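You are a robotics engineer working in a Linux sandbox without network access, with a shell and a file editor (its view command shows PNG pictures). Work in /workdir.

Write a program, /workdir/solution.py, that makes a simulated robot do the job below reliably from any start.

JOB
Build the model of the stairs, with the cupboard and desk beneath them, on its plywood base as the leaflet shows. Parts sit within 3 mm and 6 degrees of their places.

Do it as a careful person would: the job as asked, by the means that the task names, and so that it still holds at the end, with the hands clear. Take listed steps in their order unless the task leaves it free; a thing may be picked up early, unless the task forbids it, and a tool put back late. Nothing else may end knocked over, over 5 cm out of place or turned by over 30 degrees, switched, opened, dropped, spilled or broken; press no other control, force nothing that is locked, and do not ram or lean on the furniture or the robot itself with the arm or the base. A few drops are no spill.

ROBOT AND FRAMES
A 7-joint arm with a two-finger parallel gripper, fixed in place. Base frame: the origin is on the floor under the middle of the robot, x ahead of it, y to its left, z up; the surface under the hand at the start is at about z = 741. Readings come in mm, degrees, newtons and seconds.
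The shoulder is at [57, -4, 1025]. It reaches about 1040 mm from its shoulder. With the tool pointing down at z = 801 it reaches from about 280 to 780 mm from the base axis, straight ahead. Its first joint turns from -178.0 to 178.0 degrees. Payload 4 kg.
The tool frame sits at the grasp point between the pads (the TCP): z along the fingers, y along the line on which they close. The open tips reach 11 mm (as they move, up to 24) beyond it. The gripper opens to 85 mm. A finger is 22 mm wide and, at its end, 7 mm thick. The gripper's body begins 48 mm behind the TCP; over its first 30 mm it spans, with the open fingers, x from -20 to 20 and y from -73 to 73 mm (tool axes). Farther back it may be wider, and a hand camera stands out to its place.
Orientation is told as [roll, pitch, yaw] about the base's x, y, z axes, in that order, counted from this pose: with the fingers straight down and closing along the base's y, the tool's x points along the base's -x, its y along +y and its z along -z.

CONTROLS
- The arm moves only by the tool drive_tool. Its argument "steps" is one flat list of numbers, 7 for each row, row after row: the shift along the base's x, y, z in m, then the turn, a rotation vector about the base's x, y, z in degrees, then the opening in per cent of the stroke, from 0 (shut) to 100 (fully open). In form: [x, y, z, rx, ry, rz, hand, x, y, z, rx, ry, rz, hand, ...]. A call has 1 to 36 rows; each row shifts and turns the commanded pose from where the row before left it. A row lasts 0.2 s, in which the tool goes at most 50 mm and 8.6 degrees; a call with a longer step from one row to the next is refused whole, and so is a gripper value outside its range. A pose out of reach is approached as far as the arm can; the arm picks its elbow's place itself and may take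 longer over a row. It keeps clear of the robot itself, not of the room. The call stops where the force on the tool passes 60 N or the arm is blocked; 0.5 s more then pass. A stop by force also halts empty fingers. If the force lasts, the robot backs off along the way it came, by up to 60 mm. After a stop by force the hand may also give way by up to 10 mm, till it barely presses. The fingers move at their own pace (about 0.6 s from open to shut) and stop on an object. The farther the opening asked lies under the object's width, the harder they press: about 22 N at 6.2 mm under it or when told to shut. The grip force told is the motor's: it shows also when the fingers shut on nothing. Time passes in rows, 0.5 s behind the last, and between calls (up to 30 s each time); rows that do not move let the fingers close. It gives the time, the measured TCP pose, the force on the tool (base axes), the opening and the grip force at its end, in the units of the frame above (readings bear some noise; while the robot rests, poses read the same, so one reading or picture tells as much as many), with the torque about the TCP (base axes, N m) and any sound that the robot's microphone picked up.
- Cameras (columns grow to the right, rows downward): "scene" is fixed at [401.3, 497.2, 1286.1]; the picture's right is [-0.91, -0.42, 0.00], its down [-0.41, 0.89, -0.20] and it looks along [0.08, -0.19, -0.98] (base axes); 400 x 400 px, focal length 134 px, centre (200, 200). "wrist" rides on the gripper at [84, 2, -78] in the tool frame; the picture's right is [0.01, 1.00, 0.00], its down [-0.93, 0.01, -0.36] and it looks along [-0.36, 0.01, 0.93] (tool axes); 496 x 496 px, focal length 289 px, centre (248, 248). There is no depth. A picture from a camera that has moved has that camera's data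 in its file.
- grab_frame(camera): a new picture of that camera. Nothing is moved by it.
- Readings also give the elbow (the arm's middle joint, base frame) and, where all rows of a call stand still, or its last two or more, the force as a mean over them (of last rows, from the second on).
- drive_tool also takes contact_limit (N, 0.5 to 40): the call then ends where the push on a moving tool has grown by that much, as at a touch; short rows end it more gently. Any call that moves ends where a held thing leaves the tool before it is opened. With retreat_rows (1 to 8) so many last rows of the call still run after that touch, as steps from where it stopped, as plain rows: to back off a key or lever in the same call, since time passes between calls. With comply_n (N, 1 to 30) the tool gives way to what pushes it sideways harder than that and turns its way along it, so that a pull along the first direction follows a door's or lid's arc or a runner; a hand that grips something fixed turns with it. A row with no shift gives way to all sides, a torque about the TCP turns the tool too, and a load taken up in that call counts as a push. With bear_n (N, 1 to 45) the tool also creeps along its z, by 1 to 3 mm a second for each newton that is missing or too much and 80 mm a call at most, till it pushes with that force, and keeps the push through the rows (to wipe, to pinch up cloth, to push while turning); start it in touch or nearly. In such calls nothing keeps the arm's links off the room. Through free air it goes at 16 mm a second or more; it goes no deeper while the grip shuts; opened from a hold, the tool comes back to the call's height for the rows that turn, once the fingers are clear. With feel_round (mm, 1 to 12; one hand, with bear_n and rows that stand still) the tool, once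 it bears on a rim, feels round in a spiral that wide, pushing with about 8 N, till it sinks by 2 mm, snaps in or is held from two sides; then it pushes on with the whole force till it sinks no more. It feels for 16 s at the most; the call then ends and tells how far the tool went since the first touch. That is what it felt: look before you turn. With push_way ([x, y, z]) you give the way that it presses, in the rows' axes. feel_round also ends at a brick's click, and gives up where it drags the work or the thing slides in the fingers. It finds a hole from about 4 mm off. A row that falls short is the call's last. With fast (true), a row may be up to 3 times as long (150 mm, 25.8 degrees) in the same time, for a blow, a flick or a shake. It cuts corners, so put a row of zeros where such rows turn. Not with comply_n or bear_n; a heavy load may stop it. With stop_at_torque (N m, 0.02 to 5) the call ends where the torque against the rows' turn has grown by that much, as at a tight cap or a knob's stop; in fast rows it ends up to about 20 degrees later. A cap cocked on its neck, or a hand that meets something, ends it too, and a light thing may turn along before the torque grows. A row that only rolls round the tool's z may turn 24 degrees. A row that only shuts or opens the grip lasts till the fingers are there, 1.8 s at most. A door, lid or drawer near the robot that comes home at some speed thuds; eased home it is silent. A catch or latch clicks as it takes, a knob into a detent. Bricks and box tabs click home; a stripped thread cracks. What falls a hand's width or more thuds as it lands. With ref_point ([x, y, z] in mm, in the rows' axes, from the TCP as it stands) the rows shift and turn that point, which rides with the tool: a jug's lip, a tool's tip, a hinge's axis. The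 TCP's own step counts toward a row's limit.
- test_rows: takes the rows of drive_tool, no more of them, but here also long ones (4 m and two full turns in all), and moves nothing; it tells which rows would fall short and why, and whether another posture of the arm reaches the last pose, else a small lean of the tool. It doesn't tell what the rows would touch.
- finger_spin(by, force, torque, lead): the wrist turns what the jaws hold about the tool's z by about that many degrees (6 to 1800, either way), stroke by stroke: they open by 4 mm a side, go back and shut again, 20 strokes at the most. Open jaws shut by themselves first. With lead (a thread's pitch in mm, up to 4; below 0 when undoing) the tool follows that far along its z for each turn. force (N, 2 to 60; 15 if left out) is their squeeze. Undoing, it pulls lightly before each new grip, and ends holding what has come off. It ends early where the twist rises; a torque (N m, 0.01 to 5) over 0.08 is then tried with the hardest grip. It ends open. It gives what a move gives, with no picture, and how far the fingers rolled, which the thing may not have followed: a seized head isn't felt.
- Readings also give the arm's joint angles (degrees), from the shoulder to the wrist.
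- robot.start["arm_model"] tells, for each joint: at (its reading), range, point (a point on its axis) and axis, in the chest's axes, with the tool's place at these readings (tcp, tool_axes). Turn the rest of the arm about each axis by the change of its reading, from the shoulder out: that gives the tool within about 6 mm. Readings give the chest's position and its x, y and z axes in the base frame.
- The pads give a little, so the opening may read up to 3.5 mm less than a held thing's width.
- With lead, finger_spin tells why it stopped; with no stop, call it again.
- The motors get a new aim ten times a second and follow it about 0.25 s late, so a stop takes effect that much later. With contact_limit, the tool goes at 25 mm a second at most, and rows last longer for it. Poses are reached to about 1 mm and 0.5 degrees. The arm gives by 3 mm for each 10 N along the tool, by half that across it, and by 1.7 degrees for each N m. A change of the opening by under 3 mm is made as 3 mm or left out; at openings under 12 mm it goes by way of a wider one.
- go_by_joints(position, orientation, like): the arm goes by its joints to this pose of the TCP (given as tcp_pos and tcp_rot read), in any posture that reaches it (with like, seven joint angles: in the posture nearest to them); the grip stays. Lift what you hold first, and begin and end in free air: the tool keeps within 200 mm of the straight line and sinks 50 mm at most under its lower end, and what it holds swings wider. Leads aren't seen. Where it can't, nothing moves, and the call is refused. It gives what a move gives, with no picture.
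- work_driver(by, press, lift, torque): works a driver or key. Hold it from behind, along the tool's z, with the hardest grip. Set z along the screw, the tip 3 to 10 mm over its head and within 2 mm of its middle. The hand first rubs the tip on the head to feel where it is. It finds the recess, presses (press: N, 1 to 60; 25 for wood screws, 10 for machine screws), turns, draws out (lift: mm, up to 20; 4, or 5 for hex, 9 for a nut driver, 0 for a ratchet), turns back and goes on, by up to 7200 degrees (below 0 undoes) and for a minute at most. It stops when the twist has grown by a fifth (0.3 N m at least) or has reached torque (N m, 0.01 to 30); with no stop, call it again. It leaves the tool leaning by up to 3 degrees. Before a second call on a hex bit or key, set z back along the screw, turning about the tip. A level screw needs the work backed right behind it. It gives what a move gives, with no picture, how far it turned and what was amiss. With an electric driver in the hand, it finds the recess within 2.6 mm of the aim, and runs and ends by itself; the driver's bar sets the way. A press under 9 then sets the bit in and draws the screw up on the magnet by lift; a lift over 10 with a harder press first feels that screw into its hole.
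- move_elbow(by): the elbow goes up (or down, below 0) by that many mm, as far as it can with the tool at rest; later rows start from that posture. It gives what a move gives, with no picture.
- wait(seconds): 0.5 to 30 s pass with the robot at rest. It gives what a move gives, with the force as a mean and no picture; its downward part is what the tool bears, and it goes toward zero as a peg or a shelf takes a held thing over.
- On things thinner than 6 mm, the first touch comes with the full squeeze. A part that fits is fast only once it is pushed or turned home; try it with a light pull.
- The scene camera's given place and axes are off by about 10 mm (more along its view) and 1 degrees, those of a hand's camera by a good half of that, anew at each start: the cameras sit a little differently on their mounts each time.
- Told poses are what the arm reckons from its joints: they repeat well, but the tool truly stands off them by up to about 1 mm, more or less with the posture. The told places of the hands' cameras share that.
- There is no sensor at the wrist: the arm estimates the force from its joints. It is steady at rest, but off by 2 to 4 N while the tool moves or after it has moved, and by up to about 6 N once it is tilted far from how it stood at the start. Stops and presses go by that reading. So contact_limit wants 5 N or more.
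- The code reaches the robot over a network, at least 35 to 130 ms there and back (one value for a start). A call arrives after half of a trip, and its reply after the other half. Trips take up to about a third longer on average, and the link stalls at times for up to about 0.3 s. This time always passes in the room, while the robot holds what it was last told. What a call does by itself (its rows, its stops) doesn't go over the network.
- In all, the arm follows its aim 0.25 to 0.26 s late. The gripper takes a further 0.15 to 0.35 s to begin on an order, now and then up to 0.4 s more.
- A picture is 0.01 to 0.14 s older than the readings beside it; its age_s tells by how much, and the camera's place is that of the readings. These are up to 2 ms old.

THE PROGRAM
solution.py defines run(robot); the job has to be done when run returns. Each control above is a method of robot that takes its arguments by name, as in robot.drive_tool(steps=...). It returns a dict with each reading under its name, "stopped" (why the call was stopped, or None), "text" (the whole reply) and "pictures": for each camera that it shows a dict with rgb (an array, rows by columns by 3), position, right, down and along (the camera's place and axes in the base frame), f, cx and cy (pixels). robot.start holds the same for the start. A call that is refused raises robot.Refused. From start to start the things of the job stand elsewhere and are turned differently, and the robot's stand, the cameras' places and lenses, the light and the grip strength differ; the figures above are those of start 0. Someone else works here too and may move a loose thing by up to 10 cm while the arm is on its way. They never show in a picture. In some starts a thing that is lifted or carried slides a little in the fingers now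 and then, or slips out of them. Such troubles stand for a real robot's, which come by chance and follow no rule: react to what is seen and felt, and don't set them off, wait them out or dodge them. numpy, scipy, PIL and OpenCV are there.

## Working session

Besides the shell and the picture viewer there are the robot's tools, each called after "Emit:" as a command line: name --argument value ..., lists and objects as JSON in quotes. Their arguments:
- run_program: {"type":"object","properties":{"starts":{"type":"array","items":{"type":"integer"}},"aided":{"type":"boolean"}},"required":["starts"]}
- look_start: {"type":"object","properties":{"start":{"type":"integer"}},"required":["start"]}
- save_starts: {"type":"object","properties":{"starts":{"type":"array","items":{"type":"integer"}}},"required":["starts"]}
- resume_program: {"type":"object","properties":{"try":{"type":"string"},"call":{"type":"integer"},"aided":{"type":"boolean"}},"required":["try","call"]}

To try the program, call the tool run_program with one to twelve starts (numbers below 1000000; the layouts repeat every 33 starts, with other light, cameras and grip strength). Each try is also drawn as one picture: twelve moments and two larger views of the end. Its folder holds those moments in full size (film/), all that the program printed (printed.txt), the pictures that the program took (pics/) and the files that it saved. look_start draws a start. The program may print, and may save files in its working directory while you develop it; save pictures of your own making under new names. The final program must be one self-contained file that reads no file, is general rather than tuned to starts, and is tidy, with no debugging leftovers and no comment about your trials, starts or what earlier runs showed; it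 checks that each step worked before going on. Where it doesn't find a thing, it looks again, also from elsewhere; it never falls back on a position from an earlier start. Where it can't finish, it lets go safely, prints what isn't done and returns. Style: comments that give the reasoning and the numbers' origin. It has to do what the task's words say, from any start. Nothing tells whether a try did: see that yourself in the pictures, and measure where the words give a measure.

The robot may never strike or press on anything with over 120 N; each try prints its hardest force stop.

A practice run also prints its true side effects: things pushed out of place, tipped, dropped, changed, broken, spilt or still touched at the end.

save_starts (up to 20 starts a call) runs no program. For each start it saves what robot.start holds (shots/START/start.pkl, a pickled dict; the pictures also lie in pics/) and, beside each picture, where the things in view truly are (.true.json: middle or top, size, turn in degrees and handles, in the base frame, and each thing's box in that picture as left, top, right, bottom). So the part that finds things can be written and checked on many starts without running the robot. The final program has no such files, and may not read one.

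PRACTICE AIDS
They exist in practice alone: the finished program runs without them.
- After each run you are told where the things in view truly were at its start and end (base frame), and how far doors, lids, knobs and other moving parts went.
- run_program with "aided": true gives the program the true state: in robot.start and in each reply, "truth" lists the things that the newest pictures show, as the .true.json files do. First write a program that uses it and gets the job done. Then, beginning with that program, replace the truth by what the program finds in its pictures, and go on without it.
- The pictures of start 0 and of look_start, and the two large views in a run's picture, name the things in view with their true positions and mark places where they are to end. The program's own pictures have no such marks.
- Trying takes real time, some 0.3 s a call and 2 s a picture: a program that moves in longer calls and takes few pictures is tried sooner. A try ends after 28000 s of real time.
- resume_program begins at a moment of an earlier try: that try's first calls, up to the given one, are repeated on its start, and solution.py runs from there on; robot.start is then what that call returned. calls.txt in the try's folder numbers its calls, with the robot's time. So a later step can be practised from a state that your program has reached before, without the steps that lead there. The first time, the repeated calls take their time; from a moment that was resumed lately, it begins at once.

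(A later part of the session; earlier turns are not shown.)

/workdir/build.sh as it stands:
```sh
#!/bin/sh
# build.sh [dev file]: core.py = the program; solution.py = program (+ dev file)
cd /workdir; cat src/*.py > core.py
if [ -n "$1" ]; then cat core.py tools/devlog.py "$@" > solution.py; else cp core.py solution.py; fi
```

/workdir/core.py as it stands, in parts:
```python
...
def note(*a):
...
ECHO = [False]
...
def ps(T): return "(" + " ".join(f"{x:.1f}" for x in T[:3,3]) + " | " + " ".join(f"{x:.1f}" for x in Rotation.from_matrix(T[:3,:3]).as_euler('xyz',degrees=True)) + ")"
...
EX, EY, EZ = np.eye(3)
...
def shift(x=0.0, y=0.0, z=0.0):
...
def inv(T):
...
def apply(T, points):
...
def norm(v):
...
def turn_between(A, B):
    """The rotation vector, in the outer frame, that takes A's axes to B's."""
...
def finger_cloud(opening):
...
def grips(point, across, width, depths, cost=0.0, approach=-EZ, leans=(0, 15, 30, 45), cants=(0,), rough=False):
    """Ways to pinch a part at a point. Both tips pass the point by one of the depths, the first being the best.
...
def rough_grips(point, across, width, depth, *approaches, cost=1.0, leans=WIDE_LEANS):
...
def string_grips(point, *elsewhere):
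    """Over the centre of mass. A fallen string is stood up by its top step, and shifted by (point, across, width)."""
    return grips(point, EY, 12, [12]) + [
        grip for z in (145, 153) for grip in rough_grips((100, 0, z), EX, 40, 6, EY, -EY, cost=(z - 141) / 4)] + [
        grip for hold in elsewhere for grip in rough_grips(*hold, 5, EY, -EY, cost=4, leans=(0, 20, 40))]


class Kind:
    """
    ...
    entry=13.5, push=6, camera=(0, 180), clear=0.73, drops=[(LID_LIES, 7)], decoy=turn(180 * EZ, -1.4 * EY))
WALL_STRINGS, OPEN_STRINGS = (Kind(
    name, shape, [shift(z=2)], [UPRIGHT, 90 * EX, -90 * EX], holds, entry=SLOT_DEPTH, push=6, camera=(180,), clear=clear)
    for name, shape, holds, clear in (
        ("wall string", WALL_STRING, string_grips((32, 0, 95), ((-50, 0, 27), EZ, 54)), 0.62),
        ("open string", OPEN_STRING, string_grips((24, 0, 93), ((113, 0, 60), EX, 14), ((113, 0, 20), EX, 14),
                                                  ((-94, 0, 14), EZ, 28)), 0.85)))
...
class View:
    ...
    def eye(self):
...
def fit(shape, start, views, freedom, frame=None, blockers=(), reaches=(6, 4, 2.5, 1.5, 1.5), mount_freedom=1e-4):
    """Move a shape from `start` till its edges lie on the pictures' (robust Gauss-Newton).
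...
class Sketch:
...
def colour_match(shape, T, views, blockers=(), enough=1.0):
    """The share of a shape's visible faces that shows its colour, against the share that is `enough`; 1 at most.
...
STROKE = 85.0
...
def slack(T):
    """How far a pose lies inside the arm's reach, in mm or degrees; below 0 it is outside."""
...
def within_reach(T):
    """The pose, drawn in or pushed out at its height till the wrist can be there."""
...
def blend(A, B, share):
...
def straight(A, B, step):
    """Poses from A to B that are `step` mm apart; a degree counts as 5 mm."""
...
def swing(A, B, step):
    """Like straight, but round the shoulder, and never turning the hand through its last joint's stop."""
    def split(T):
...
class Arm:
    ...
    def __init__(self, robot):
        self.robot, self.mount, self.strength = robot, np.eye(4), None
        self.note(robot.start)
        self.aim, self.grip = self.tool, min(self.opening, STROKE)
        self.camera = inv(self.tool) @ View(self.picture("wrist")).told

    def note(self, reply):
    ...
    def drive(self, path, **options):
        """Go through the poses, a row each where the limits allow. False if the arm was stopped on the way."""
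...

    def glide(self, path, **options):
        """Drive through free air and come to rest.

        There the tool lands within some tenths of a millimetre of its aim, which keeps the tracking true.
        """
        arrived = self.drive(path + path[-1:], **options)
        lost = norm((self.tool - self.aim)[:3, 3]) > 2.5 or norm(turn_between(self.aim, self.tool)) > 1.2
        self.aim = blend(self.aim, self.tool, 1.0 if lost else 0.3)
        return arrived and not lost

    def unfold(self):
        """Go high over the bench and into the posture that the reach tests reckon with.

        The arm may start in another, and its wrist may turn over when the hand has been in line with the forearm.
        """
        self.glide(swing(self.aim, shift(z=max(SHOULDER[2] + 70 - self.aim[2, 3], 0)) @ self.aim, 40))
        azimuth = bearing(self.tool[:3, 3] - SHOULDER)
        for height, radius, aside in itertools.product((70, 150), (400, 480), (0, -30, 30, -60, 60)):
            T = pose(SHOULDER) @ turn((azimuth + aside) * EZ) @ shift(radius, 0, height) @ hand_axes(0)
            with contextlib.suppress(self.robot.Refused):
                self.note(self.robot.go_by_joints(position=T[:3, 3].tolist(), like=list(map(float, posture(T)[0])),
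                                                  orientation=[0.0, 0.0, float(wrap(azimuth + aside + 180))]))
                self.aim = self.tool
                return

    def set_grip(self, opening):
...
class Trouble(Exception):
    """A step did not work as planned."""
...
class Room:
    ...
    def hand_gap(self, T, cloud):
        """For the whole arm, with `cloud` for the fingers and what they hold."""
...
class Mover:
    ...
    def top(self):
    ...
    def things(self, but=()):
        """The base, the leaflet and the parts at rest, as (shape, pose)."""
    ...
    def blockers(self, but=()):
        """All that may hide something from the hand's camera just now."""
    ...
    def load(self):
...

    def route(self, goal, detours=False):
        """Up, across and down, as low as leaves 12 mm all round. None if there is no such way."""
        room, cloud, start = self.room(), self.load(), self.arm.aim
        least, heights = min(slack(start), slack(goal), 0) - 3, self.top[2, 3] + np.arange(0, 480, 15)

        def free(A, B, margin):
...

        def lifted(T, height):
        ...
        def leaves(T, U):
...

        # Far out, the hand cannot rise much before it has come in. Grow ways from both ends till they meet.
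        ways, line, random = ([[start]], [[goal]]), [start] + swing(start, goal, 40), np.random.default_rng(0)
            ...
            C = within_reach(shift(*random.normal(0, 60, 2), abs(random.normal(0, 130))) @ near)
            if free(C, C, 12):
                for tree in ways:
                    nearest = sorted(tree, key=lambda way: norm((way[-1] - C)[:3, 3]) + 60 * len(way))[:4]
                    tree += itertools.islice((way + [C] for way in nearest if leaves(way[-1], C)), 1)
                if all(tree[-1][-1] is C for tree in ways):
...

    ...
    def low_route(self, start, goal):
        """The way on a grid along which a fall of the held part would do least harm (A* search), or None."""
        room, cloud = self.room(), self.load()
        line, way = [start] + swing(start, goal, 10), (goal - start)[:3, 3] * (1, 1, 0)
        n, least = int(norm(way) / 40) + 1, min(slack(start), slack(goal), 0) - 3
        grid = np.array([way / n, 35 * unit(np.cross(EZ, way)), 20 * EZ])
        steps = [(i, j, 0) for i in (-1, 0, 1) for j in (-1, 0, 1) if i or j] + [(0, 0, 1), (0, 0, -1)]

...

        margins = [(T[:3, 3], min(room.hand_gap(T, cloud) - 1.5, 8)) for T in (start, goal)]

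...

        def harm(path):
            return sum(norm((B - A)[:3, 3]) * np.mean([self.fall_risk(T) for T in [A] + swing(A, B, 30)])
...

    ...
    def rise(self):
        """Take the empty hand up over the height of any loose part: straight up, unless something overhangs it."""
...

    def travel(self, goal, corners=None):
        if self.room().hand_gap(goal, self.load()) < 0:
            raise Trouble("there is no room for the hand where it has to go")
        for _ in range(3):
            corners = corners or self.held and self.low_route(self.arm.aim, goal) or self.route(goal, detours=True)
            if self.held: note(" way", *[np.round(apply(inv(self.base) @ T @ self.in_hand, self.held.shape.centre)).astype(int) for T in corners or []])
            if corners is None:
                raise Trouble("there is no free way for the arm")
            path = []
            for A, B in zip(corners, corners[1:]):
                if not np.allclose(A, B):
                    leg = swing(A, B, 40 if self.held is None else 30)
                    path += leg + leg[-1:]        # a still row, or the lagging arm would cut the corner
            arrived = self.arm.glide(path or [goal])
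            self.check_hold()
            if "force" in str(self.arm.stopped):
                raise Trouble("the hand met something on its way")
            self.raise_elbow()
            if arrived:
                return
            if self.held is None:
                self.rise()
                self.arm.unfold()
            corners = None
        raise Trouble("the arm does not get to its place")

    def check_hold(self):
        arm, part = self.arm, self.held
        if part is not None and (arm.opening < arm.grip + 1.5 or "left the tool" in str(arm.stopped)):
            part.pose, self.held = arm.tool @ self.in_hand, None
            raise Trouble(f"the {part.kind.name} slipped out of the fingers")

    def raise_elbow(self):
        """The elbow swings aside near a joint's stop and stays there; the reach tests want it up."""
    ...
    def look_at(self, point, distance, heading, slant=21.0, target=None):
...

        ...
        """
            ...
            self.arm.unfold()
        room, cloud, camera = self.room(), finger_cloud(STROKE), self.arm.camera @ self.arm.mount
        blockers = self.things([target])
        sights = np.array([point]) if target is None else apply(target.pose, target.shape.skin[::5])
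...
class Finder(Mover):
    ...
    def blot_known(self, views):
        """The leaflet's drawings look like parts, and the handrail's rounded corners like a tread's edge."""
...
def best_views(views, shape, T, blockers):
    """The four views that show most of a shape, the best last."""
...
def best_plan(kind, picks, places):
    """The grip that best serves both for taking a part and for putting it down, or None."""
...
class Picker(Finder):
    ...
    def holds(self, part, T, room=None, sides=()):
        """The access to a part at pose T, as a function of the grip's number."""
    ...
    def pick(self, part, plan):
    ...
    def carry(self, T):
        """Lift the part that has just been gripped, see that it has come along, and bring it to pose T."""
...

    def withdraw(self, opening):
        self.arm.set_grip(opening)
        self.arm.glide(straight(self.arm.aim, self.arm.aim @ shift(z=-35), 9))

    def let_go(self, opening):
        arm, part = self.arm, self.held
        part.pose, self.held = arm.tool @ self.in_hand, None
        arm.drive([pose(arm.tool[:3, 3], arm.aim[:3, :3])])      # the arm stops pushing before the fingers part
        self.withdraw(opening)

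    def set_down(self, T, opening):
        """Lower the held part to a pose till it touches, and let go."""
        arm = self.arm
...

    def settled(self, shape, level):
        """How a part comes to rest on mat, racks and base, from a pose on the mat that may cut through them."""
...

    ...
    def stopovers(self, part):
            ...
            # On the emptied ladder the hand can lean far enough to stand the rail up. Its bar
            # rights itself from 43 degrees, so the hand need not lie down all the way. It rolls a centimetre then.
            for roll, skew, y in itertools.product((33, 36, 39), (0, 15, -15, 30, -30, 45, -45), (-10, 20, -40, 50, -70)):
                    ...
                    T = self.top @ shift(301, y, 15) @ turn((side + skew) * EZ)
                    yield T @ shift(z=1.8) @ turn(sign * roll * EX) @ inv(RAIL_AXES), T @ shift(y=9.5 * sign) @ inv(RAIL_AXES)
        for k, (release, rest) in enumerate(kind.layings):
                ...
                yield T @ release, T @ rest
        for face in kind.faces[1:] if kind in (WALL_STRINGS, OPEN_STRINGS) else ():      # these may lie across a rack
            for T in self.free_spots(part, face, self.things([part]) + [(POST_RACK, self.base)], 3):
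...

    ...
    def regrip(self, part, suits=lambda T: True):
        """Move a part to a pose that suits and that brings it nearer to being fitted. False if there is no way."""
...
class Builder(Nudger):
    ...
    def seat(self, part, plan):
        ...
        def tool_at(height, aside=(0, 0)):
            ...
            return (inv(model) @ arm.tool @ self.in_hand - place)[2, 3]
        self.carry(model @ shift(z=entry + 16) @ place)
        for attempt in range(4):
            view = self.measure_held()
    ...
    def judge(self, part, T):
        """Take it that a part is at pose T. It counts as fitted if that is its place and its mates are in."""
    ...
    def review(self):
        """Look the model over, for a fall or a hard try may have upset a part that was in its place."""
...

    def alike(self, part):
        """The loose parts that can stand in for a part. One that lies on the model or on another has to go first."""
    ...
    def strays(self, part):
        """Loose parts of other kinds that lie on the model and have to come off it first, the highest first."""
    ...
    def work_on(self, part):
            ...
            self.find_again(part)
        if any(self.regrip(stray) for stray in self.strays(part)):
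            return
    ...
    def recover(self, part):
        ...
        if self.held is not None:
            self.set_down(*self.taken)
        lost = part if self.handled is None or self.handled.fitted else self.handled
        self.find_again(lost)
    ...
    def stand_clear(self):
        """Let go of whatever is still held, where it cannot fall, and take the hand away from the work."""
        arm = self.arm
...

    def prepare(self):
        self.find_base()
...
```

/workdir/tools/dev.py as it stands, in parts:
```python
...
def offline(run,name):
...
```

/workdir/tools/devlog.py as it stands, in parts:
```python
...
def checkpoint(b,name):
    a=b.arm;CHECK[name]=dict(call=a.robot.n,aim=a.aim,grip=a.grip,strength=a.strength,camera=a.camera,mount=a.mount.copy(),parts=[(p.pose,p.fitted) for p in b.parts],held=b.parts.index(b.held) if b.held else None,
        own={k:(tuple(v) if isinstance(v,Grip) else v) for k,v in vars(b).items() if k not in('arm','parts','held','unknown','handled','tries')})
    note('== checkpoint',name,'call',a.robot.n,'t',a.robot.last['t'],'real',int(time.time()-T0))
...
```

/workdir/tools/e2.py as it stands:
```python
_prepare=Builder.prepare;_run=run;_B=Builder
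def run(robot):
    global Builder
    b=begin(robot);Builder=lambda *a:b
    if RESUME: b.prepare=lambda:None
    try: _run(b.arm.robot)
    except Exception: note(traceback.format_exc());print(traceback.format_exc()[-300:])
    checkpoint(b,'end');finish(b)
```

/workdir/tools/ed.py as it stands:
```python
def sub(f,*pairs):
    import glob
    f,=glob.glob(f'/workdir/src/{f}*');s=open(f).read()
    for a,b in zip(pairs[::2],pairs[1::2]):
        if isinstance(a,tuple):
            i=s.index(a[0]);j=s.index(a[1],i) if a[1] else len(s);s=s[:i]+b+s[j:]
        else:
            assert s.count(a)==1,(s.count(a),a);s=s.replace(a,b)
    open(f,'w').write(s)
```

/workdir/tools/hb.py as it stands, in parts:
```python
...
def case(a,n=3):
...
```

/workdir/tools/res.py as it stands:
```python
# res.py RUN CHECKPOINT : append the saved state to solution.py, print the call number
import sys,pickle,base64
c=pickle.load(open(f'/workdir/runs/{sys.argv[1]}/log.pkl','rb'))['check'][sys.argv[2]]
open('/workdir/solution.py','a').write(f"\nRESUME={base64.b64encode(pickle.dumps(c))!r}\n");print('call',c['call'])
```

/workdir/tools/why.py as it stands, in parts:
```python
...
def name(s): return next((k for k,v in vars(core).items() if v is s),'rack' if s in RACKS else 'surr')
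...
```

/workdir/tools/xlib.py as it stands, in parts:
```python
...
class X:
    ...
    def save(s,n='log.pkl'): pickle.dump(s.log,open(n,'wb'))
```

```bash
cd /workdir/tools; python3 - <<'E'
from ed import sub
sub('50',
('''        There the tool lands within some tenths''','''    def unfold'''),
'''        There the tool lands within some tenths of a millimetre of its aim, which keeps the tracking true.
        """
        arrived = self.drive(path + path[-1:])
        lost = norm((self.tool - self.aim)[:3, 3]) > 2.5 or norm(turn_between(self.aim, self.tool)) > 1.2
        self.blocked = lost and norm(self.force) > 10          # more than the force reading is ever off by
        if not self.blocked:
            self.aim = blend(self.aim, self.tool, 1.0 if lost else 0.3)
        return arrived and not lost

''',
'def glide(self, path, **options):','def glide(self, path):',
'self.robot, self.mount, self.strength = robot, np.eye(4), None','self.robot, self.mount, self.strength, self.blocked = robot, np.eye(4), None, False')
sub('60',
('''    def route(self''','''        # Far out, the hand'''),
'''    def passage(self, start, goal):
        """A test for the stretches of a way from start to goal.

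        They have to leave 12 mm all round. Straight over an end, a narrow one may be as narrow as that end is.
        """
        room, cloud, least = self.room(), self.load(), min(slack(start), slack(goal), 0) - 3
        ends = np.array([start[:2, 3], goal[:2, 3]])
        gaps = np.minimum([room.hand_gap(T, cloud) - 1.5 for T in (start, goal)], 5)

        def margin(T):
            off = norm(ends - T[:2, 3])
            return min(12, *np.maximum(gaps + off / 8, np.minimum(gaps + 0.6 * off, 7)))

        def free(A, B, narrow=True):
            return all(slack(T) > least and room.hand_gap(T, cloud) > (margin(T) if narrow else 12)
                       for T in swing(A, B, 10 if narrow else 14)[::-1])
        return free

    def route(self, goal, detours=False):
        """Up, across and down, as low as the room allows. None if there is no such way."""
        start, heights = self.arm.aim, self.top[2, 3] + np.arange(0, 480, 15)
        free = self.passage(start, goal)
        for height in heights[heights > min(start[2, 3], goal[2, 3]) - 15]:
            A, B = (within_reach(shift(z=max(height - T[2, 3], 0)) @ T) for T in (start, goal))
            if free(A, B, narrow=False):
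                if free(start, A) and free(goal, B):
                    return [start, A, B, goal]
                break

''',
'if free(C, C, 12):','if free(C, C, narrow=False):',
'if leaves(way[-1], C))','if free(way[-1], C))',
'''        room, cloud = self.room(), self.load()
        line, way = [start] + swing(start, goal, 10), (goal - start)[:3, 3] * (1, 1, 0)
        n, least = int(norm(way) / 40) + 1, min(slack(start), slack(goal), 0) - 3
''','''        line, way = [start] + swing(start, goal, 10), (goal - start)[:3, 3] * (1, 1, 0)
        n, free = int(norm(way) / 40) + 1, self.passage(start, goal)
''',
('''        margins = [(T[:3, 3]''','''        def harm'''),'',
('''    def travel(self''','''    def check_hold'''),
'''    def travel(self, goal, corners=None):
        arm = self.arm
        if self.room().hand_gap(goal, self.load()) < 0:
            raise Trouble("there is no room for the hand where it has to go")
        for _ in range(3):
            corners = corners or self.held and self.low_route(arm.aim, goal) or self.route(goal, detours=True)
            if self.held: note(" way", *[np.round(apply(inv(self.base) @ T @ self.in_hand, self.held.shape.centre)).astype(int) for T in corners or []])
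            if corners is None:
                raise Trouble("there is no free way for the arm")
            path = [arm.aim]
            for A, B in zip(corners, corners[1:]):
                if not np.allclose(A, B):
                    leg = swing(A, B, 40 if self.held is None else 30)
                    path += leg + leg[-1:]        # a still row, or the lagging arm would cut the corner
            arrived = arm.glide(path[1:] or [goal])
            met = arm.blocked or "force" in str(arm.stopped)
            if arm.blocked:
                arm.glide(path[:-6:-1])
            self.check_hold()
            if met:
                raise Trouble("the hand met something on its way")
            self.raise_elbow()
            if arrived:
                return
            note(" NOT ARRIVED", ps(inv(goal) @ arm.tool), arm.force, np.round(arm.joints))
            if self.held is None:
                self.rise()
                arm.unfold()
            corners = None
        raise Trouble("the arm does not get to its place")

''',
'room, cloud, camera = self.room(), finger_cloud(STROKE), self.arm.camera @ self.arm.mount\n        blockers = self.things([target])',
'room, cloud = self.room(), np.vstack([self.load(), finger_cloud(STROKE)])\n        blockers, camera = self.things([target]), self.arm.camera @ self.arm.mount')
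sub('80',
('''    def withdraw(self''','''    def let_go'''),
'''    def withdraw(self, opening):
        """Open the fingers and draw them off the part."""
        arm, (_, across, along) = self.arm, abs(self.arm.aim[2, :3])
        end = arm.aim @ shift(z=-35)
        arm.set_grip(opening)
        # A finger that lies under the part would take it along. So the hand opens on as that finger gains room.
        for _ in range(4 if across > 0.6 else 0):
            arm.drive([arm.aim @ shift(z=-2.5)])
            arm.set_grip(arm.grip + max(5 * along / across, 3.2))
        arm.glide(straight(arm.aim, end, 9))

''',
'''    def settled(self''','''    def put_back(self):
        """Let go of the held part where it cannot fall: where it was taken, or else on whatever is under it."""
        arm = self.arm
        with contextlib.suppress(Trouble):
            self.set_down(*self.taken)
        if self.held is not None:
            arm.drive(straight(arm.aim, shift(z=self.top[2, 3] - arm.aim[2, 3]) @ arm.aim, 4), contact_limit=6)
            self.let_go(self.taken[1])

    def settled(self''',
'It rolls a centimetre then.','It rolls 5 mm then.','shift(y=9.5 * sign)','shift(y=5 * sign)')
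sub('25',
'''    """Over the centre of mass. A fallen string is stood up by its top step, and shifted by (point, across, width)."""
    return grips(point, EY, 12, [12]) + [''',
'''    """Over the centre of mass, or by the tall end once the treads are on.

    A fallen string is stood up by its top step, and shifted by (point, across, width).
    """
    return grips(point, EY, 12, [12]) + rough_grips((120, 0, 115), EY, 12, 4, -EX, cost=8, leans=(30, 45)) + [''')
sub('90',
'''        self.carry(model @ shift(z=entry + 16) @ place)
''','''        # A tread goes down half a millimetre from the next riser, so a part arrives beside its way if that is roomier.
        room, cloud = self.room(), self.load()
        aside = max(itertools.product((0, -7, 7), repeat=2),
                    key=lambda aside: min(room.hand_gap(tool_at(entry + 16, aside), cloud), 8) - norm(aside) / 7)
        self.carry(tool_at(entry + 16, aside) @ self.in_hand)
''',
'''    def alike(self''','''    def straighten(self, part):
        """Right a string that leans in its slots, without lifting it: others may rest on it. False if that is not the case."""
        arm, place = self.arm, self.base @ part.place
        if part.kind not in STRINGS or norm((part.pose - place)[:3, 3]) > 4 or norm(turn_between(place, part.pose)) > 12:
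            return False
        plan = self.tries.total() < 2 and best_plan(part.kind, self.holds(part, part.pose), self.holds(part, place))
        if plan:
            self.pick(part, plan)
            tool = place @ inv(self.in_hand)
            arm.drive(straight(arm.aim, tool, 2) + straight(tool, shift(z=-5) @ tool, 1.5), contact_limit=10)
            note("STRAIGHTEN", ps(inv(tool) @ arm.tool), arm.force)
            self.let_go(plan.place.opening)
            for other in self.parts:          # what leant with it has come back with it, as far as a look bears out
                if other.pose is not None and norm((other.pose - self.base @ other.place)[:3, 3]) < 35:
                    self.judge(other, self.base @ other.place)
            self.review()
        return bool(plan)

    def alike(self''',
'if any(self.regrip(stray) for stray in self.strays(part)):','if self.straighten(part) or any(self.regrip(stray) for stray in self.strays(part)):',
'''            self.set_down(*self.taken)
        lost =''','''            self.put_back()
        lost =''',
('''        """Let go of whatever is still held''','''    def prepare'''),
'''        """Let go of whatever is still held and take the hand away from the work."""
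        if self.held is not None:
            self.put_back()
        if self.base is not None:
            self.rise()

''')
sub('25','''WALL_STRINGS, OPEN_STRINGS = (Kind(''','''STRINGS = WALL_STRINGS, OPEN_STRINGS = tuple(Kind(''')
sub('80','if kind in (WALL_STRINGS, OPEN_STRINGS) else ():      #','if kind in STRINGS else ():      #')
E
cd ..; grep -n "glide(.*=" src/*.py; grep -n "^def norm" -A3 src/10*; for r in 37 40 42; do grep "^found\|^   next" runs/024_start$r/notes.txt | awk '{for(i=1;i<=NF;i++) if($i ~ /^0\.[0-9][0-9]$/ && (($1=="found" && $i<0.6)||($1=="next" && $i>0.42))) print}'; done; for r in 35 36 40; do sed -n '/checkpoint 19/,$p' runs/024_start$r/notes.txt | grep -B1 doubt | grep -v "^--"; done
```

```text
src/50_arm.py:134:        self.glide(swing(self.aim, shift(z=max(SHOULDER[2] + 70 - self.aim[2, 3], 0)) @ self.aim, 40))
src/60_bench.py:188:        arm.glide(max(ways, key=lambda way: min(2, *(room.hand_gap(T, cloud) for T in way))))
src/90_builder.py:74:            arm.glide([shift(z=max(entry - height(), 0) + 3) @ arm.aim])
44:def norm(v):
45-    return np.sqrt(np.square(v).sum(-1))
46-
47-
found handrail 0.44 (-17.2 -184.2 15.3 | -85.4 -0.4 131.0)
found newel post 0.58 (368.0 -180.8 4.5 | -0.1 -0.1 -0.1)
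   next tread 0.45 (-372.7 -193.6 12.6 | 0.0 11.0 51.5)
found handrail 0.48 (-1.4 -183.3 17.1 | -89.9 -0.1 137.8)
found newel post 0.52 (246.4 -180.2 4.8 | -0.1 0.0 0.2)
found baluster 0.54 (200.7 -179.6 5.2 | 0.0 -0.0 0.0)
found baluster 0.52 (328.4 -179.8 4.9 | -0.0 0.0 -0.0)
   next tread 0.51 (-414.7 -141.1 -0.3 | -0.0 -0.0 -102.1)
found desk leg 0.59 (-189.3 -186.3 -0.5 | 0.0 0.0 153.7)
found handrail 0.45 (-14.9 -165.2 16.9 | -90.0 -0.1 129.7)
   next tread 0.47 (343.6 -10.5 9.6 | -0.2 -0.2 102.2)
REVIEW tread 0.49 258 (0.6 -0.1 0.0 | -0.4 -0.9 -1.4) 172
 doubt 0.60 (1.7 0.2 -0.3 | -0.3 -0.0 0.1)
REVIEW tread 0.55 258 (0.7 -0.0 -0.1 | -0.1 0.2 -0.0) 172
 doubt 0.55 (0.8 0.1 -0.1 | -0.0 0.2 0.1)
REVIEW tread 0.55 251 (0.1 0.2 0.5 | -0.3 -0.2 -0.1) 190
 doubt 0.55 (0.3 0.2 0.6 | -0.3 -0.3 -0.1)
REVIEW tread 0.51 241 (-0.2 0.2 0.1 | -0.3 -0.3 -0.7) 190
 doubt 0.52 (-0.1 0.3 0.1 | -0.3 -0.3 -0.8)
REVIEW tread 0.48 236 (-0.1 0.6 -0.3 | -0.3 -0.3 -0.8) 190
 doubt 0.49 (-0.2 0.6 -0.3 | -0.3 -0.4 -0.8)
REVIEW tread 0.50 212 (-0.4 0.4 -0.4 | -0.4 -0.4 -0.6) 190
 doubt 0.51 (-0.5 0.5 -0.4 | -0.3 -0.5 -0.7)
REVIEW tread 0.55 321 (-0.8 0.8 -0.4 | 0.1 0.0 -0.5) 190
 doubt 0.55 (-0.9 0.9 -0.5 | 0.1 0.0 -0.5)
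REVIEW tread 0.52 259 (0.9 0.6 -0.2 | -0.3 0.1 -0.2) 176
 doubt 0.53 (1.1 0.9 -0.3 | -0.3 -0.0 -0.3)
REVIEW tread 0.54 252 (-0.3 0.6 0.1 | 0.0 -0.0 0.4) 176
 doubt 0.54 (-0.3 0.7 0.2 | 0.1 -0.1 0.4)
```

```bash
cd /workdir; ./build.sh tools/e2.py; cat src/30_vision.py | sed -n '1,110p'; sed -n '/^def colour_match/,$p' src/30_vision.py src/40_search.py | head -30
```

```text
# ----------------------------------------------------------------------------
# Measuring: a shape's edges are laid on the edges in the pictures.
# ----------------------------------------------------------------------------

def sample(image, uv, mode=cv2.INTER_LINEAR):
    """The image's values at any array of pixels; 0 outside it."""
    flat = uv.reshape(1, -1, 2).astype(np.float32)
    values = [cv2.remap(image, flat[:, k:k + 30000], None, mode)[0] for k in range(0, flat.shape[1], 30000)]
    return np.concatenate(values).reshape(uv.shape[:-1] + image.shape[2:])


def ramp(x, zero, one):
    return np.clip((x - zero) / (one - zero), 0, 1)


def in_sight(points, eye, blockers):
    """Which points no (shape, pose) blocker hides from the eye."""
    seen, middle = np.ones(len(points), bool), points.mean(0)
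    spread, sight = norm(points - middle).max(), middle - eye
    for shape, T in blockers:
        centre = apply(T, shape.centre) - eye
        if norm(centre - np.clip(centre @ sight / (sight @ sight), 0, 1) * sight) < shape.radius + spread:
            seen &= ~shape.hides(apply(inv(T), points + 1.5 * unit(eye - points)), apply(inv(T), eye))
    return seen


class View:
    """One picture. `mount` corrects the camera's told pose and is shared by the hand's views."""

    def __init__(self, picture, mount=np.eye(4), tool=None, opening=None):
        self.rgb, self.f = np.ascontiguousarray(picture["rgb"], np.uint8), float(picture["f"])
        self.middle = np.array([picture["cx"], picture["cy"]]) - 0.5    # pixel centres are whole numbers
        u, _, vt = np.linalg.svd(np.column_stack([picture[k] for k in ("right", "down", "along")]))
        self.told, self.mount = pose(picture["position"], u @ vt), mount
        self.tool, self.opening = tool, opening

    @property
    def camera(self):
        return self.told @ self.mount

    @property
    def eye(self):
        return self.camera[:3, 3]

    def pixels(self, local):
        return self.middle + self.f * local[..., :2] / np.maximum(local[..., 2:], 1.0)

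    def project(self, points):
        return self.pixels(apply(inv(self.camera), points))

    def gradient(self):
        smooth = cv2.GaussianBlur(self.rgb.astype(np.float32), (0, 0), 0.6)
        return [cv2.Scharr(smooth, cv2.CV_32F, dx, 1 - dx, scale=1 / 32) for dx in (1, 0)]

    def free(self):
        """1 where the picture shows the room, 0 on the fingers and at the border."""
        mask = np.zeros(self.rgb.shape[:2], np.uint8)
        mask[4:-4, 4:-4] = 1
        if self.tool is not None:
            for solid in finger_solids(self.opening):
                hull = cv2.convexHull(self.project(apply(self.tool, solid.corners)).round().astype(np.int32))
                cv2.fillConvexPoly(mask, hull, 0)
        return cv2.erode(mask, np.ones((5, 5), np.uint8))

    def colours(self):
        """How well each pixel fits each of the kit's COLOURS, 0 to 255.

        Light and cast vary, so colours are taken as log ratios against the green mat's in the same picture.
        """
        r, g, b = np.log(cv2.GaussianBlur(self.rgb.astype(np.float32), (0, 0), 0.8) + 4).transpose(2, 0, 1)
        tone = np.stack([r - g, b - g, g], -1)
        pixels = cv2.blur(tone, (5, 5))[::3, ::3][(self.free[::3, ::3] > 0) & (g[::3, ::3] > np.log(35))]
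        green = pixels[:, 0] + 0.3 * pixels[:, 1]
        mat = np.median(pixels[green <= np.percentile(green, 8)], 0)
        for _ in range(3):
            off = norm(pixels[:, :2] - mat[:2])
            mat = np.median(pixels[off <= max(0.05, off.min())], 0)
        red, blue, light = (tone - mat).transpose(2, 0, 1)
        warm = red - 0.25 * blue
        wood = ramp(warm, 0.15, 0.3) * ramp(light, -1.2, -0.7)
        brown = ramp(red, 0.2, 0.38) * ramp(light, 0.55, 0.25)
        white = ramp(light, -0.15, 0.2) * ramp(warm, 0.42, 0.28) * ramp(red, 0.05, 0.13)
        slate = ramp(blue + 0.3 * red, 0.03, 0.11) * ramp(blue, -0.02, 0.03) * ramp(light, 1.1, 0.8)
        return (255 * np.stack([wood, brown, white, slate], -1)).astype(np.uint8)

    def unblot(self):
        vars(self).pop("free", None)

    def blot_out(self, shape, T):
        local = apply(inv(self.camera) @ T, shape.cloud)
        uv = self.pixels(local[local[:, 2] > 20])
        if len(uv):
            cv2.fillConvexPoly(self.free, cv2.convexHull(uv.round().astype(np.int32)), 0)

    def blot_edges(self, things):
        """Leave out the edges that belong to (shape, pose) things, so that no other shape is laid on them."""
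        lines = []
        for shape, T in things:
            points, tangents = self.outline(shape, T, things)
            lines += list(self.project(apply(T, points[:, None] + tangents[:, None] * shape.spacing * [[-0.6], [0.6]])))
        cv2.polylines(self.free, [line.round().astype(np.int32) for line in lines], False, 0, 2)

    def shows(self, points, blockers=()):
        """Which points lie in the picture, hidden neither by the fingers nor by (shape, pose) blockers."""
        if not len(points):
            return np.zeros(0, bool)
        inside = sample(self.free, self.project(points)[None], cv2.INTER_NEAREST)[0] > 0
def colour_match(shape, T, views, blockers=(), enough=1.0):
    """The share of a shape's visible faces that shows its colour, against the share that is `enough`; 1 at most.

    It is lowered where most of the shape is hidden, for then anything fits.
    """
    total, count, shown = 0.0, 1.0, []
    for view in views:
        eye = apply(inv(T), view.eye)
        facing = (unit(eye - shape.skin) * shape.skin_normals).sum(1)
        front = np.flatnonzero(facing > 0.2)
        if len(front):
            points = apply(T, shape.skin[front])
            weight, colours = facing[front] * view.shows(points, blockers), sample(view.colours, view.project(points))
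            total += weight @ colours[range(len(front)), shape.skin_colours[front]] / 255
            count += weight.sum()
            shown.append(weight.sum() / facing[front].sum())
    return min(total / count / enough, 1.0) * ramp(np.mean(sorted(shown)[-2:] or 0), 0, 0.5)
```

```bash
cd /workdir/tools; cat > t28.py <<'E'
from dev import *
ECHO[0]=False
import glob
for d in sorted(glob.glob('/workdir/runs/'+sys.argv[1]+'*')):
    r=d.split('/')[-1];b,D,V=offline(r,'0');views=V[9:21];out=r
    for p in [b.parts[k] for k in (18,16,17,12,1,3)]:
        if p.pose is None: out+=' | none';continue
        T,p.pose=p.pose,None;b.blot_known(views);bl=b.blockers();near=best_views(views,p.shape,T,bl)
        f=fit(p.shape,T,near,[3,3,3,.2,.2,4],None,bl,(4,3,2,1.5,1.5));out+=f' | {p.kind.name[-4:]} {f.support:.2f} c{colour_match(p.shape,f.pose,near,bl,0.6):.2f}';p.pose=T
    print(out)
E
python3 t28.py 024
```

```text
024_start16 | rail 0.63 c1.00 | post 0.67 c1.00 | post 0.63 c1.00 | ster 0.81 c1.00 |  leg 0.69 c1.00 |  lid 0.85 c1.00
024_start17 | rail 0.61 c1.00 | post 0.70 c1.00 | post 0.63 c1.00 | ster 0.75 c1.00 |  leg 0.72 c1.00 |  lid 0.82 c1.00
024_start33 | rail 0.63 c1.00 | post 0.69 c1.00 | post 0.66 c1.00 | ster 0.75 c1.00 |  leg 0.67 c1.00 |  lid 0.78 c1.00
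024_start34 | rail 0.65 c1.00 | post 0.70 c1.00 | post 0.67 c0.64 | ster 0.64 c0.16 |  leg 0.73 c1.00 |  lid 0.86 c1.00
024_start35 | rail 0.60 c1.00 | post 0.70 c1.00 | post 0.62 c1.00 | ster 0.74 c1.00 |  leg 0.61 c1.00 |  lid 0.89 c1.00
024_start36 | rail 0.58 c1.00 | post 0.45 c1.00 | post 0.47 c1.00 | ster 0.68 c1.00 |  leg 0.60 c1.00 |  lid 0.85 c1.00
024_start37 | rail 0.57 c1.00 | post 0.66 c1.00 | post 0.56 c1.00 | ster 0.71 c1.00 |  leg 0.62 c1.00 |  lid 0.81 c1.00
024_start38 | rail 0.68 c1.00 | post 0.75 c1.00 | post 0.71 c1.00 | ster 0.79 c1.00 |  leg 0.67 c1.00 |  lid 0.82 c1.00
024_start40 | rail 0.46 c1.00 | post 0.62 c1.00 | post 0.50 c1.00 | ster 0.74 c1.00 |  leg 0.58 c1.00 |  lid 0.81 c1.00
024_start41 | rail 0.69 c1.00 | post 0.71 c1.00 | post 0.71 c1.00 | ster 0.76 c1.00 |  leg 0.76 c1.00 |  lid 0.88 c1.00
024_start42 | rail 0.44 c1.00 | post 0.78 c1.00 | post 0.75 c1.00 | ster 0.76 c1.00 |  leg 0.65 c1.00 |  lid 0.88 c1.00
024_start43 | rail 0.66 c1.00 | post 0.72 c1.00 | post 0.66 c1.00 | ster 0.80 c1.00 |  leg 0.64 c1.00 |  lid 0.84 c1.00
```

```bash
cd /workdir; ./build.sh tools/e2.py; python3 tools/res.py 024_start43 8t1
```

```text
call 234
```

Emit:
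resume_program --try "024_start43" --call 234 --aided true

```text
start 43: the program crashed; ended at 1192 s after 308 calls; force stops 0; side effects: none; picture: runs/025_start43/film.png
truly, at the start (base frame, mm): model cupboard middle [360.0, 706.0, 776.0], turned -130.0 degrees; model desk leg middle [305.0, 408.0, 775.0], turned -107.0 degrees; model desk well middle [255.0, 673.0, 755.0], turned -102.0 degrees; model desk lid middle [162.0, 538.0, 760.0], turned -165.0 degrees; wall string middle [387.0, 530.0, 833.0], turned -148.0 degrees; open string middle [358.0, 577.0, 830.0], turned -148.0 degrees; stair tread middle [561.0, 110.0, 761.0], turned 15.0 degrees; newel post middle [539.0, -15.0, 807.0], turned -58.0 degrees; stair tread middle [650.0, 11.0, 761.0], turned 15.0 degrees; baluster middle [518.0, 19.0, 801.0], turned -58.0 degrees; stair tread middle [627.0, 162.0, 761.0], turned 38.0 degrees; baluster middle [471.0, 94.0, 801.0], turned -58.0 degrees; stair tread middle [706.0, 61.0, 761.0], turned 31.0 degrees; baluster middle [560.0, -49.0, 801.0], turned -58.0 degrees; stair tread middle [773.0, 241.0, 751.0], turned 41.0 degrees; baluster middle [495.0, 55.0, 801.0], turned -58.0 degrees
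truly, at the end (base frame, mm): model cupboard middle [515.0, 364.0, 794.0], turned -58.0 degrees; model desk leg middle [564.0, 284.0, 785.0], turned -58.0 degrees; model desk well middle [546.0, 314.0, 813.0], turned -59.0 degrees; model desk lid middle [544.0, 312.0, 815.0], turned -59.0 degrees; wall string middle [552.0, 380.0, 840.0], turned -58.0 degrees; open string middle [484.0, 338.0, 837.0], turned -58.0 degrees; stair tread middle [475.0, 455.0, 787.0], turned -54.0 degrees; newel post middle [385.0, 383.0, 755.0], turned -148.0 degrees; stair tread middle [484.0, 412.0, 815.0], turned -58.0 degrees; baluster middle [514.0, 289.0, 927.0], turned 2.0 degrees; stair tread middle [527.0, 344.0, 867.0], turned -59.0 degrees; baluster middle [451.0, 390.0, 849.0], turned -43.0 degrees; stair tread middle [506.0, 377.0, 841.0], turned -58.0 degrees; baluster middle [493.0, 323.0, 901.0], turned 2.0 degrees; stair tread middle [569.0, 276.0, 919.0], turned 122.0 degrees; baluster middle [472.0, 357.0, 875.0], turned -28.0 degrees
Trouble: the tread is not where it was.
Trouble: the newel post does not sit in its place.
Trouble: the tread lies where the hand cannot take it.
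Trouble: the tread lies where the hand cannot take it.
Trouble: the tread lies where the hand cannot take it.
Stopped: the tread could not be fitted.
Not done; still to be fitted: tread, newel post, newel post, handrail.
Traceback (most recent call last):
  File "solution.py", line 2453, in run
    checkpoint(b,'end');finish(b)
                        ~~~~~~^^^
  File "solution.py", line 2445, in finish
    pickle.dump(dict(log=LOG,base=b.base,mount=b.arm.mount,marks=MARKS,check=CHECK),open('log.pkl','wb'))
    ~~~~~~~~~~~^^^^^^^^^^^^^^^^^^^^^^^^^^^^^^^^^^^^^^^^^^^^^^^^^^^^^^^^^^^^^^^^^^^^^^^^^^^^^^^^^^^^^^^^^^
AttributeError: Can't get local object 'run.<locals>.<lambda>'
```

```bash
cd /workdir; sed -i "s/'unknown','handled','tries'/'unknown','handled','tries','prepare'/" tools/devlog.py; python3 tools/sm.py 025; grep -v "^ stage\|^ sight\|^ way" runs/025_start43/notes.txt | cut -c1-170 | sed -n '9,26p'; echo ...;  sed -n '/== checkpoint 16 /,/checkpoint 6t/p' runs/025_start43/notes.txt | grep -v "^ stage\|^ sight\|^ way"| cut -c1-200 | head -50
```

```text
025_start43 found 0 min 0 false 0 | 8:[not where it was] 8t1:.f 16:.2[sit in its place] 16t1:? 6:R.[hand cannot take it] 6t2:[hand cannot take it] 6t8:[hand cannot take it] 6t14: end:821 review sup 0.25 off 5.9 rot 7.3
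 hunt [4, 5, 6] 0.83 (341.7 26.1 14.0 | -5.0 0.4 -172.2)
pick tread 1.85 0.00 1.35 0.50 49 59 (0.0 0.0 17.7 | 180.0 0.0 90.0)
 remeasure 7 0.88 (341.1 26.1 -4.0 | 4.8 -0.5 7.9)
 remeasure 8 0.91 (341.6 26.1 -4.0 | 5.0 -0.6 7.7)
 at (-0.6 -0.0 -0.5 | 0.1 -0.1 0.2) [-1.2  0.6  1.7]
 shut 42.90 (-0.5 -0.1 -0.6 | 0.1 -0.1 0.2) [-1.4  0.4  1.7] 26.50 37.31
 held 9 0.88 97 (0.6 0.1 0.6 | 0.1 0.1 -0.1) 42.90 TRUE [0.5 0.8 0.7] foot 1.2 tilt 5
 held 10 0.80 97 (0.7 0.2 0.5 | 0.1 0.2 -0.0) 42.90 TRUE [-0.2 -0.1  1.1] foot 1.5 tilt 1
 hover (0.6 0.2 9.3 | -0.1 -0.0 0.0) [-2.1  0.   1. ]
 held 11 0.77 97 (0.6 0.1 0.7 | 0.2 0.0 -0.0) 42.90 TRUE [0.6 0.8 1.2] foot 1.5 tilt 0
 hover (0.2 0.9 9.6 | -0.2 -0.1 0.1) [-1.6  0.1  0.8]
 down (0.5 1.0 2.9 | 0.2 -0.1 -0.0) [-1.1  0.3  1.9] True
  [271] drive_tool the tool went since the first touch: [0.2, -0.4, -3.3] [38, 47, -3, 70, 3, 63, -9]
 felt (0.8 0.3 -0.8 | -0.5 -0.3 1.1) [-2.7  1.5  5.3] False
INSPECT tread 0.83 (0.2 0.0 -0.6 | -0.3 -0.1 0.9) TRUE [-0.2  0.   0.4] foot 0.4 tilt 0
== checkpoint 9 call 275 t 570.90 real 129
pick tread 4.95 2.25 1.28 1.41 59 49 (0.0 -5.9 24.4 | 180.0 -15.0 90.0)
 remeasure 13 0.92 (224.6 -12.1 -8.2 | 0.0 -0.1 95.6)
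...
== checkpoint 16 call 423 t 844.10 real 438
pick newel post 1.20 0.00 0.48 0.71 30 30 (0.0 0.0 99.9 | 180.0 0.0 180.0)
 remeasure 55 0.76 (327.8 -179.6 -13.0 | -0.2 0.0 -120.0)
 remeasure 56 0.60 (327.8 -179.8 -13.0 | -0.1 -0.0 -119.9)
 at (-0.4 0.6 0.3 | 0.1 0.0 0.1) [-1.2  0.4  0.7]
 shut 14.00 (-0.6 0.5 0.1 | 0.1 0.0 0.1) [-0.9  0.6  0.6] 26.40 8.31
 held 57 0.63 82 (0.3 0.1 0.4 | 0.0 0.2 -0.0) 14.00 TRUE [0.5 0.3 1. ] foot 1.6 tilt 0
 held 58 0.69 82 (0.4 0.1 0.5 | 0.0 0.1 -0.0) 14.00 TRUE [-0.6  1.   1.3] foot 1.8 tilt 0
 swung 0.24 143 [-4.63 -0.06]
 hover (-4.9 0.6 19.7 | 0.0 0.2 0.1) [-0.5  0.9 -0.2]
 held 59 0.67 83 (0.4 0.1 0.5 | 0.0 0.2 0.0) 14.00 TRUE [0.2 0.2 0.9] foot 1.4 tilt 0
 swung 0.34 143 [-11.49   0.69]
 hover (-11.2 0.4 19.8 | -0.0 0.3 0.0) [-1.4  0.9 -0.6]
 down (0.2 -0.3 -1.6 | -0.2 -0.1 0.0) [-1.   0.4  0.3] True
INSPECT newel post 0.31 (-1.1 1.2 -0.7 | -0.0 -0.3 -0.0) TRUE [ 0.   4.1 -0.2] foot -0.7 tilt 5
SECOND 61 0.59 (-0.2 -0.8 -0.8 | -3.7 -3.6 -0.4)
TROUBLE the newel post does not sit in its place
== checkpoint 16t1 call 452 t 903.70 real 504
 hunt [64, 65, 66] 0.63 (-101.7 -40.7 26.0 | -3.7 -3.5 1.0)
 hunt [67, 68, 69] 0.60 (-101.8 -40.7 26.3 | -3.7 -3.7 0.0)
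REVIEW cupboard 0.70 199 (0.1 0.5 0.7 | 0.0 -0.0 0.2) 70
REVIEW desk leg 0.68 79 (-0.1 0.4 0.0 | 0.1 -0.2 0.7) 70
REVIEW desk well 0.60 46 (-0.3 -0.1 0.3 | -0.1 -0.2 -0.1) 70
REVIEW desk lid 0.67 232 (0.0 0.2 0.7 | -0.2 0.1 -0.9) 70
REVIEW wall string 0.60 264 (-0.3 -0.2 0.3 | -0.0 0.0 -0.1) 70
REVIEW open string 0.83 676 (-0.3 -0.1 0.3 | -0.0 -0.0 0.1) 70
REVIEW tread 0.25 288 (-5.8 -0.6 0.7 | -1.8 0.3 -7.1) 70
 doubt 0.74 (-2.5 15.6 -2.5 | 20.6 0.0 4.3)
REVIEW tread 0.68 271 (-0.6 0.1 0.3 | -0.2 0.0 -0.2) 70
REVIEW tread 0.60 284 (-0.6 0.1 0.7 | 0.7 0.2 1.0) 70
REVIEW tread 0.62 286 (-0.4 0.2 0.2 | -0.1 -0.0 -0.5) 70
REVIEW tread 0.66 262 (-0.1 0.3 0.2 | -0.1 -0.1 -0.3) 70
REVIEW tread 0.74 375 (-0.8 0.0 -0.0 | -0.0 0.0 0.1) 70
REVIEW baluster 0.73 312 (-0.0 -0.4 0.5 | -0.0 -0.3 0.0) 70
REVIEW baluster 0.65 341 (-0.6 -0.4 0.5 | -0.2 0.2 0.0) 70
REVIEW baluster 0.69 346 (-0.6 -0.4 0.4 | -0.1 0.0 0.0) 70
REVIEW baluster 0.69 355 (-0.6 -0.3 0.3 | -0.0 -0.1 0.0) 70
== checkpoint 6 call 475 t 962.50 real 562
stopover 11.10 (-36.5 -100.0 -11.1 | -180.0 90.0 0.0)
pick newel post 11.10 2.25 1.40 7.45 30 30 (-17.6 0.0 100.4 | 180.0 45.0 180.0)
 remeasure 74 0.72 (-101.5 -41.0 7.8 | -5.1 1.4 60.0)
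 remeasure 75 0.71 (-101.5 -40.8 8.4 | -5.2 1.3 60.3)
 at (-0.5 -0.8 -0.5 | 0.2 0.1 0.3) [-1.7  0.4 -0.8]
 shut 14.00 (-0.4 -0.8 -0.7 | 0.1 -0.1 -0.2) [-1.   0.3  0.2] 23.30 8.31
 held 76 0.71 99 (0.1 0.2 0.6 | -0.6 -0.3 0.4) 14.00 TRUE [-1.   0.7  0.3] foot -0.2 tilt 5
 held 77 0.77 99 (0.1 0.4 0.6 | -0.8 -0.3 0.4) 14.00 TRUE [0.2 0.4 0.6] foot -2.4 tilt 90
 down (0.7 -0.4 -0.4 | -0.2 -0.1 0.0) [-0.5  0.8  3.1] True
TROUBLE the tread lies where the hand cannot take it
== checkpoint 6t2 call 493 t 1023.60 real 649
```

View /workdir/runs/025_start43/film.png

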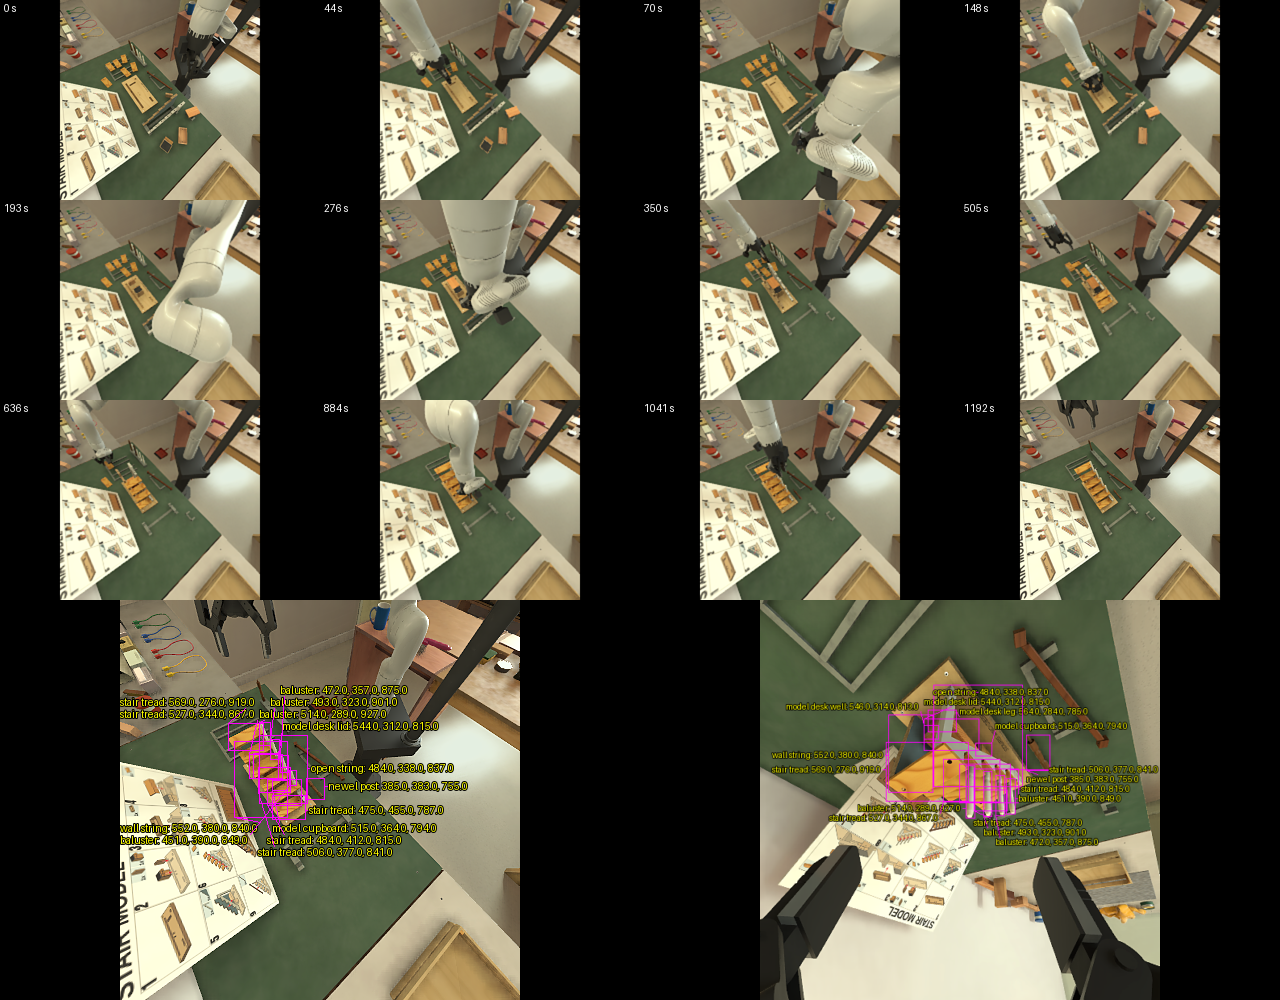

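```bash
cd /workdir; ls runs/025_start43/film runs/025_start43/pics | tr '\n' ' ' | cut -c1-900; head -12 runs/025_start43/notes.txt | cut -c1-200
```

```text
runs/025_start43/film: 00_0s.png 01_44s.png 02_70s.png 03_148s.png 04_193s.png 05_276s.png 06_350s.png 07_505s.png 08_636s.png 09_884s.png 10_1041s.png 11_1192s.png  runs/025_start43/pics: 271_wrist.json 271_wrist.png 276_wrist.json 276_wrist.png 280_wrist.json 280_wrist.png 282_wrist.json 282_wrist.png 284_wrist.json 284_wrist.png 287_wrist.json 287_wrist.png 289_wrist.json 289_wrist.png 291_wrist.json 291_wrist.png 293_wrist.json 293_wrist.png 296_wrist.json 296_wrist.png 302_wrist.json 302_wrist.png 304_wrist.json 304_wrist.png 306_wrist.json 306_wrist.png 314_wrist.json 314_wrist.png 317_wrist.json 317_wrist.png 320_wrist.json 320_wrist.png 325_wrist.json 325_wrist.png 329_wrist.json 329_wrist.png 331_wrist.json 331_wrist.png 337_wrist.json 337_wrist.png 340_wrist.json 340_wrist.png 343_wrist.json 343_wrist.png 349_wrist.json 349_wrist.png 351_wrist.json 351_wrist.png 353_wrist.json 
  [235] wait  [42, 42, 2, 74, -2, 61, -6]
== checkpoint 8 call 236 t 458.90 real 1
pick tread 2.97 0.68 1.12 1.17 53 49 (0.0 -17.0 17.7 | 180.0 0.0 90.0)
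 way [-28   2 102] [-28   2 177] [342  30 176] [343  32  77]
 NOT ARRIVED (-6.4 18.1 15.3 | -0.9 -1.2 0.8) [-0.1 -0.4  0.6] [ 8. 63.  4. 39.  0. 82. 35.]
 way [363  27  62] [343  32  77]
 remeasure 0 0.06 (350.1 0.9 -8.3 | 0.0 -0.3 88.4)
TROUBLE the tread is not where it was
== checkpoint 8t1 call 240 t 469.40 real 15
 way [343  32  78] [352   2  25]
 stage 0.76
 hunt [1, 2, 3] 0.76 (341.4 26.0 14.3 | -5.0 -0.1 -172.2)
```

```bash
cd /workdir; python3 - <<'E'
from PIL import Image
import glob
fs=sorted(glob.glob('runs/025_start43/pics/*.png'),key=lambda f:int(f.split('/')[-1].split('_')[0]))
ids=[10,12,17,32,34,35,36,40,58]
im=Image.new('RGB',(1200,1200))
for k,i in enumerate(ids): im.paste(Image.open(fs[i]).resize((400,400)),(k%3*400,k//3*400))
im.save('v/a.png')
E
grep "^ held\|== check" runs/025_start43/notes.txt | awk '{printf "%s ", ($1=="held")?$2:"["$3"]"}'
```

```text
[8] [8t1] 9 10 11 [9] 15 16 17 [10] 21 22 23 [11] 27 28 29 [12] 33 34 35 [13] 39 40 41 [14] 45 46 47 [15] 51 52 53 [16] 57 58 59 [16t1] [6] 76 77 [6t2] [6t8] [6t14] [end] 
```

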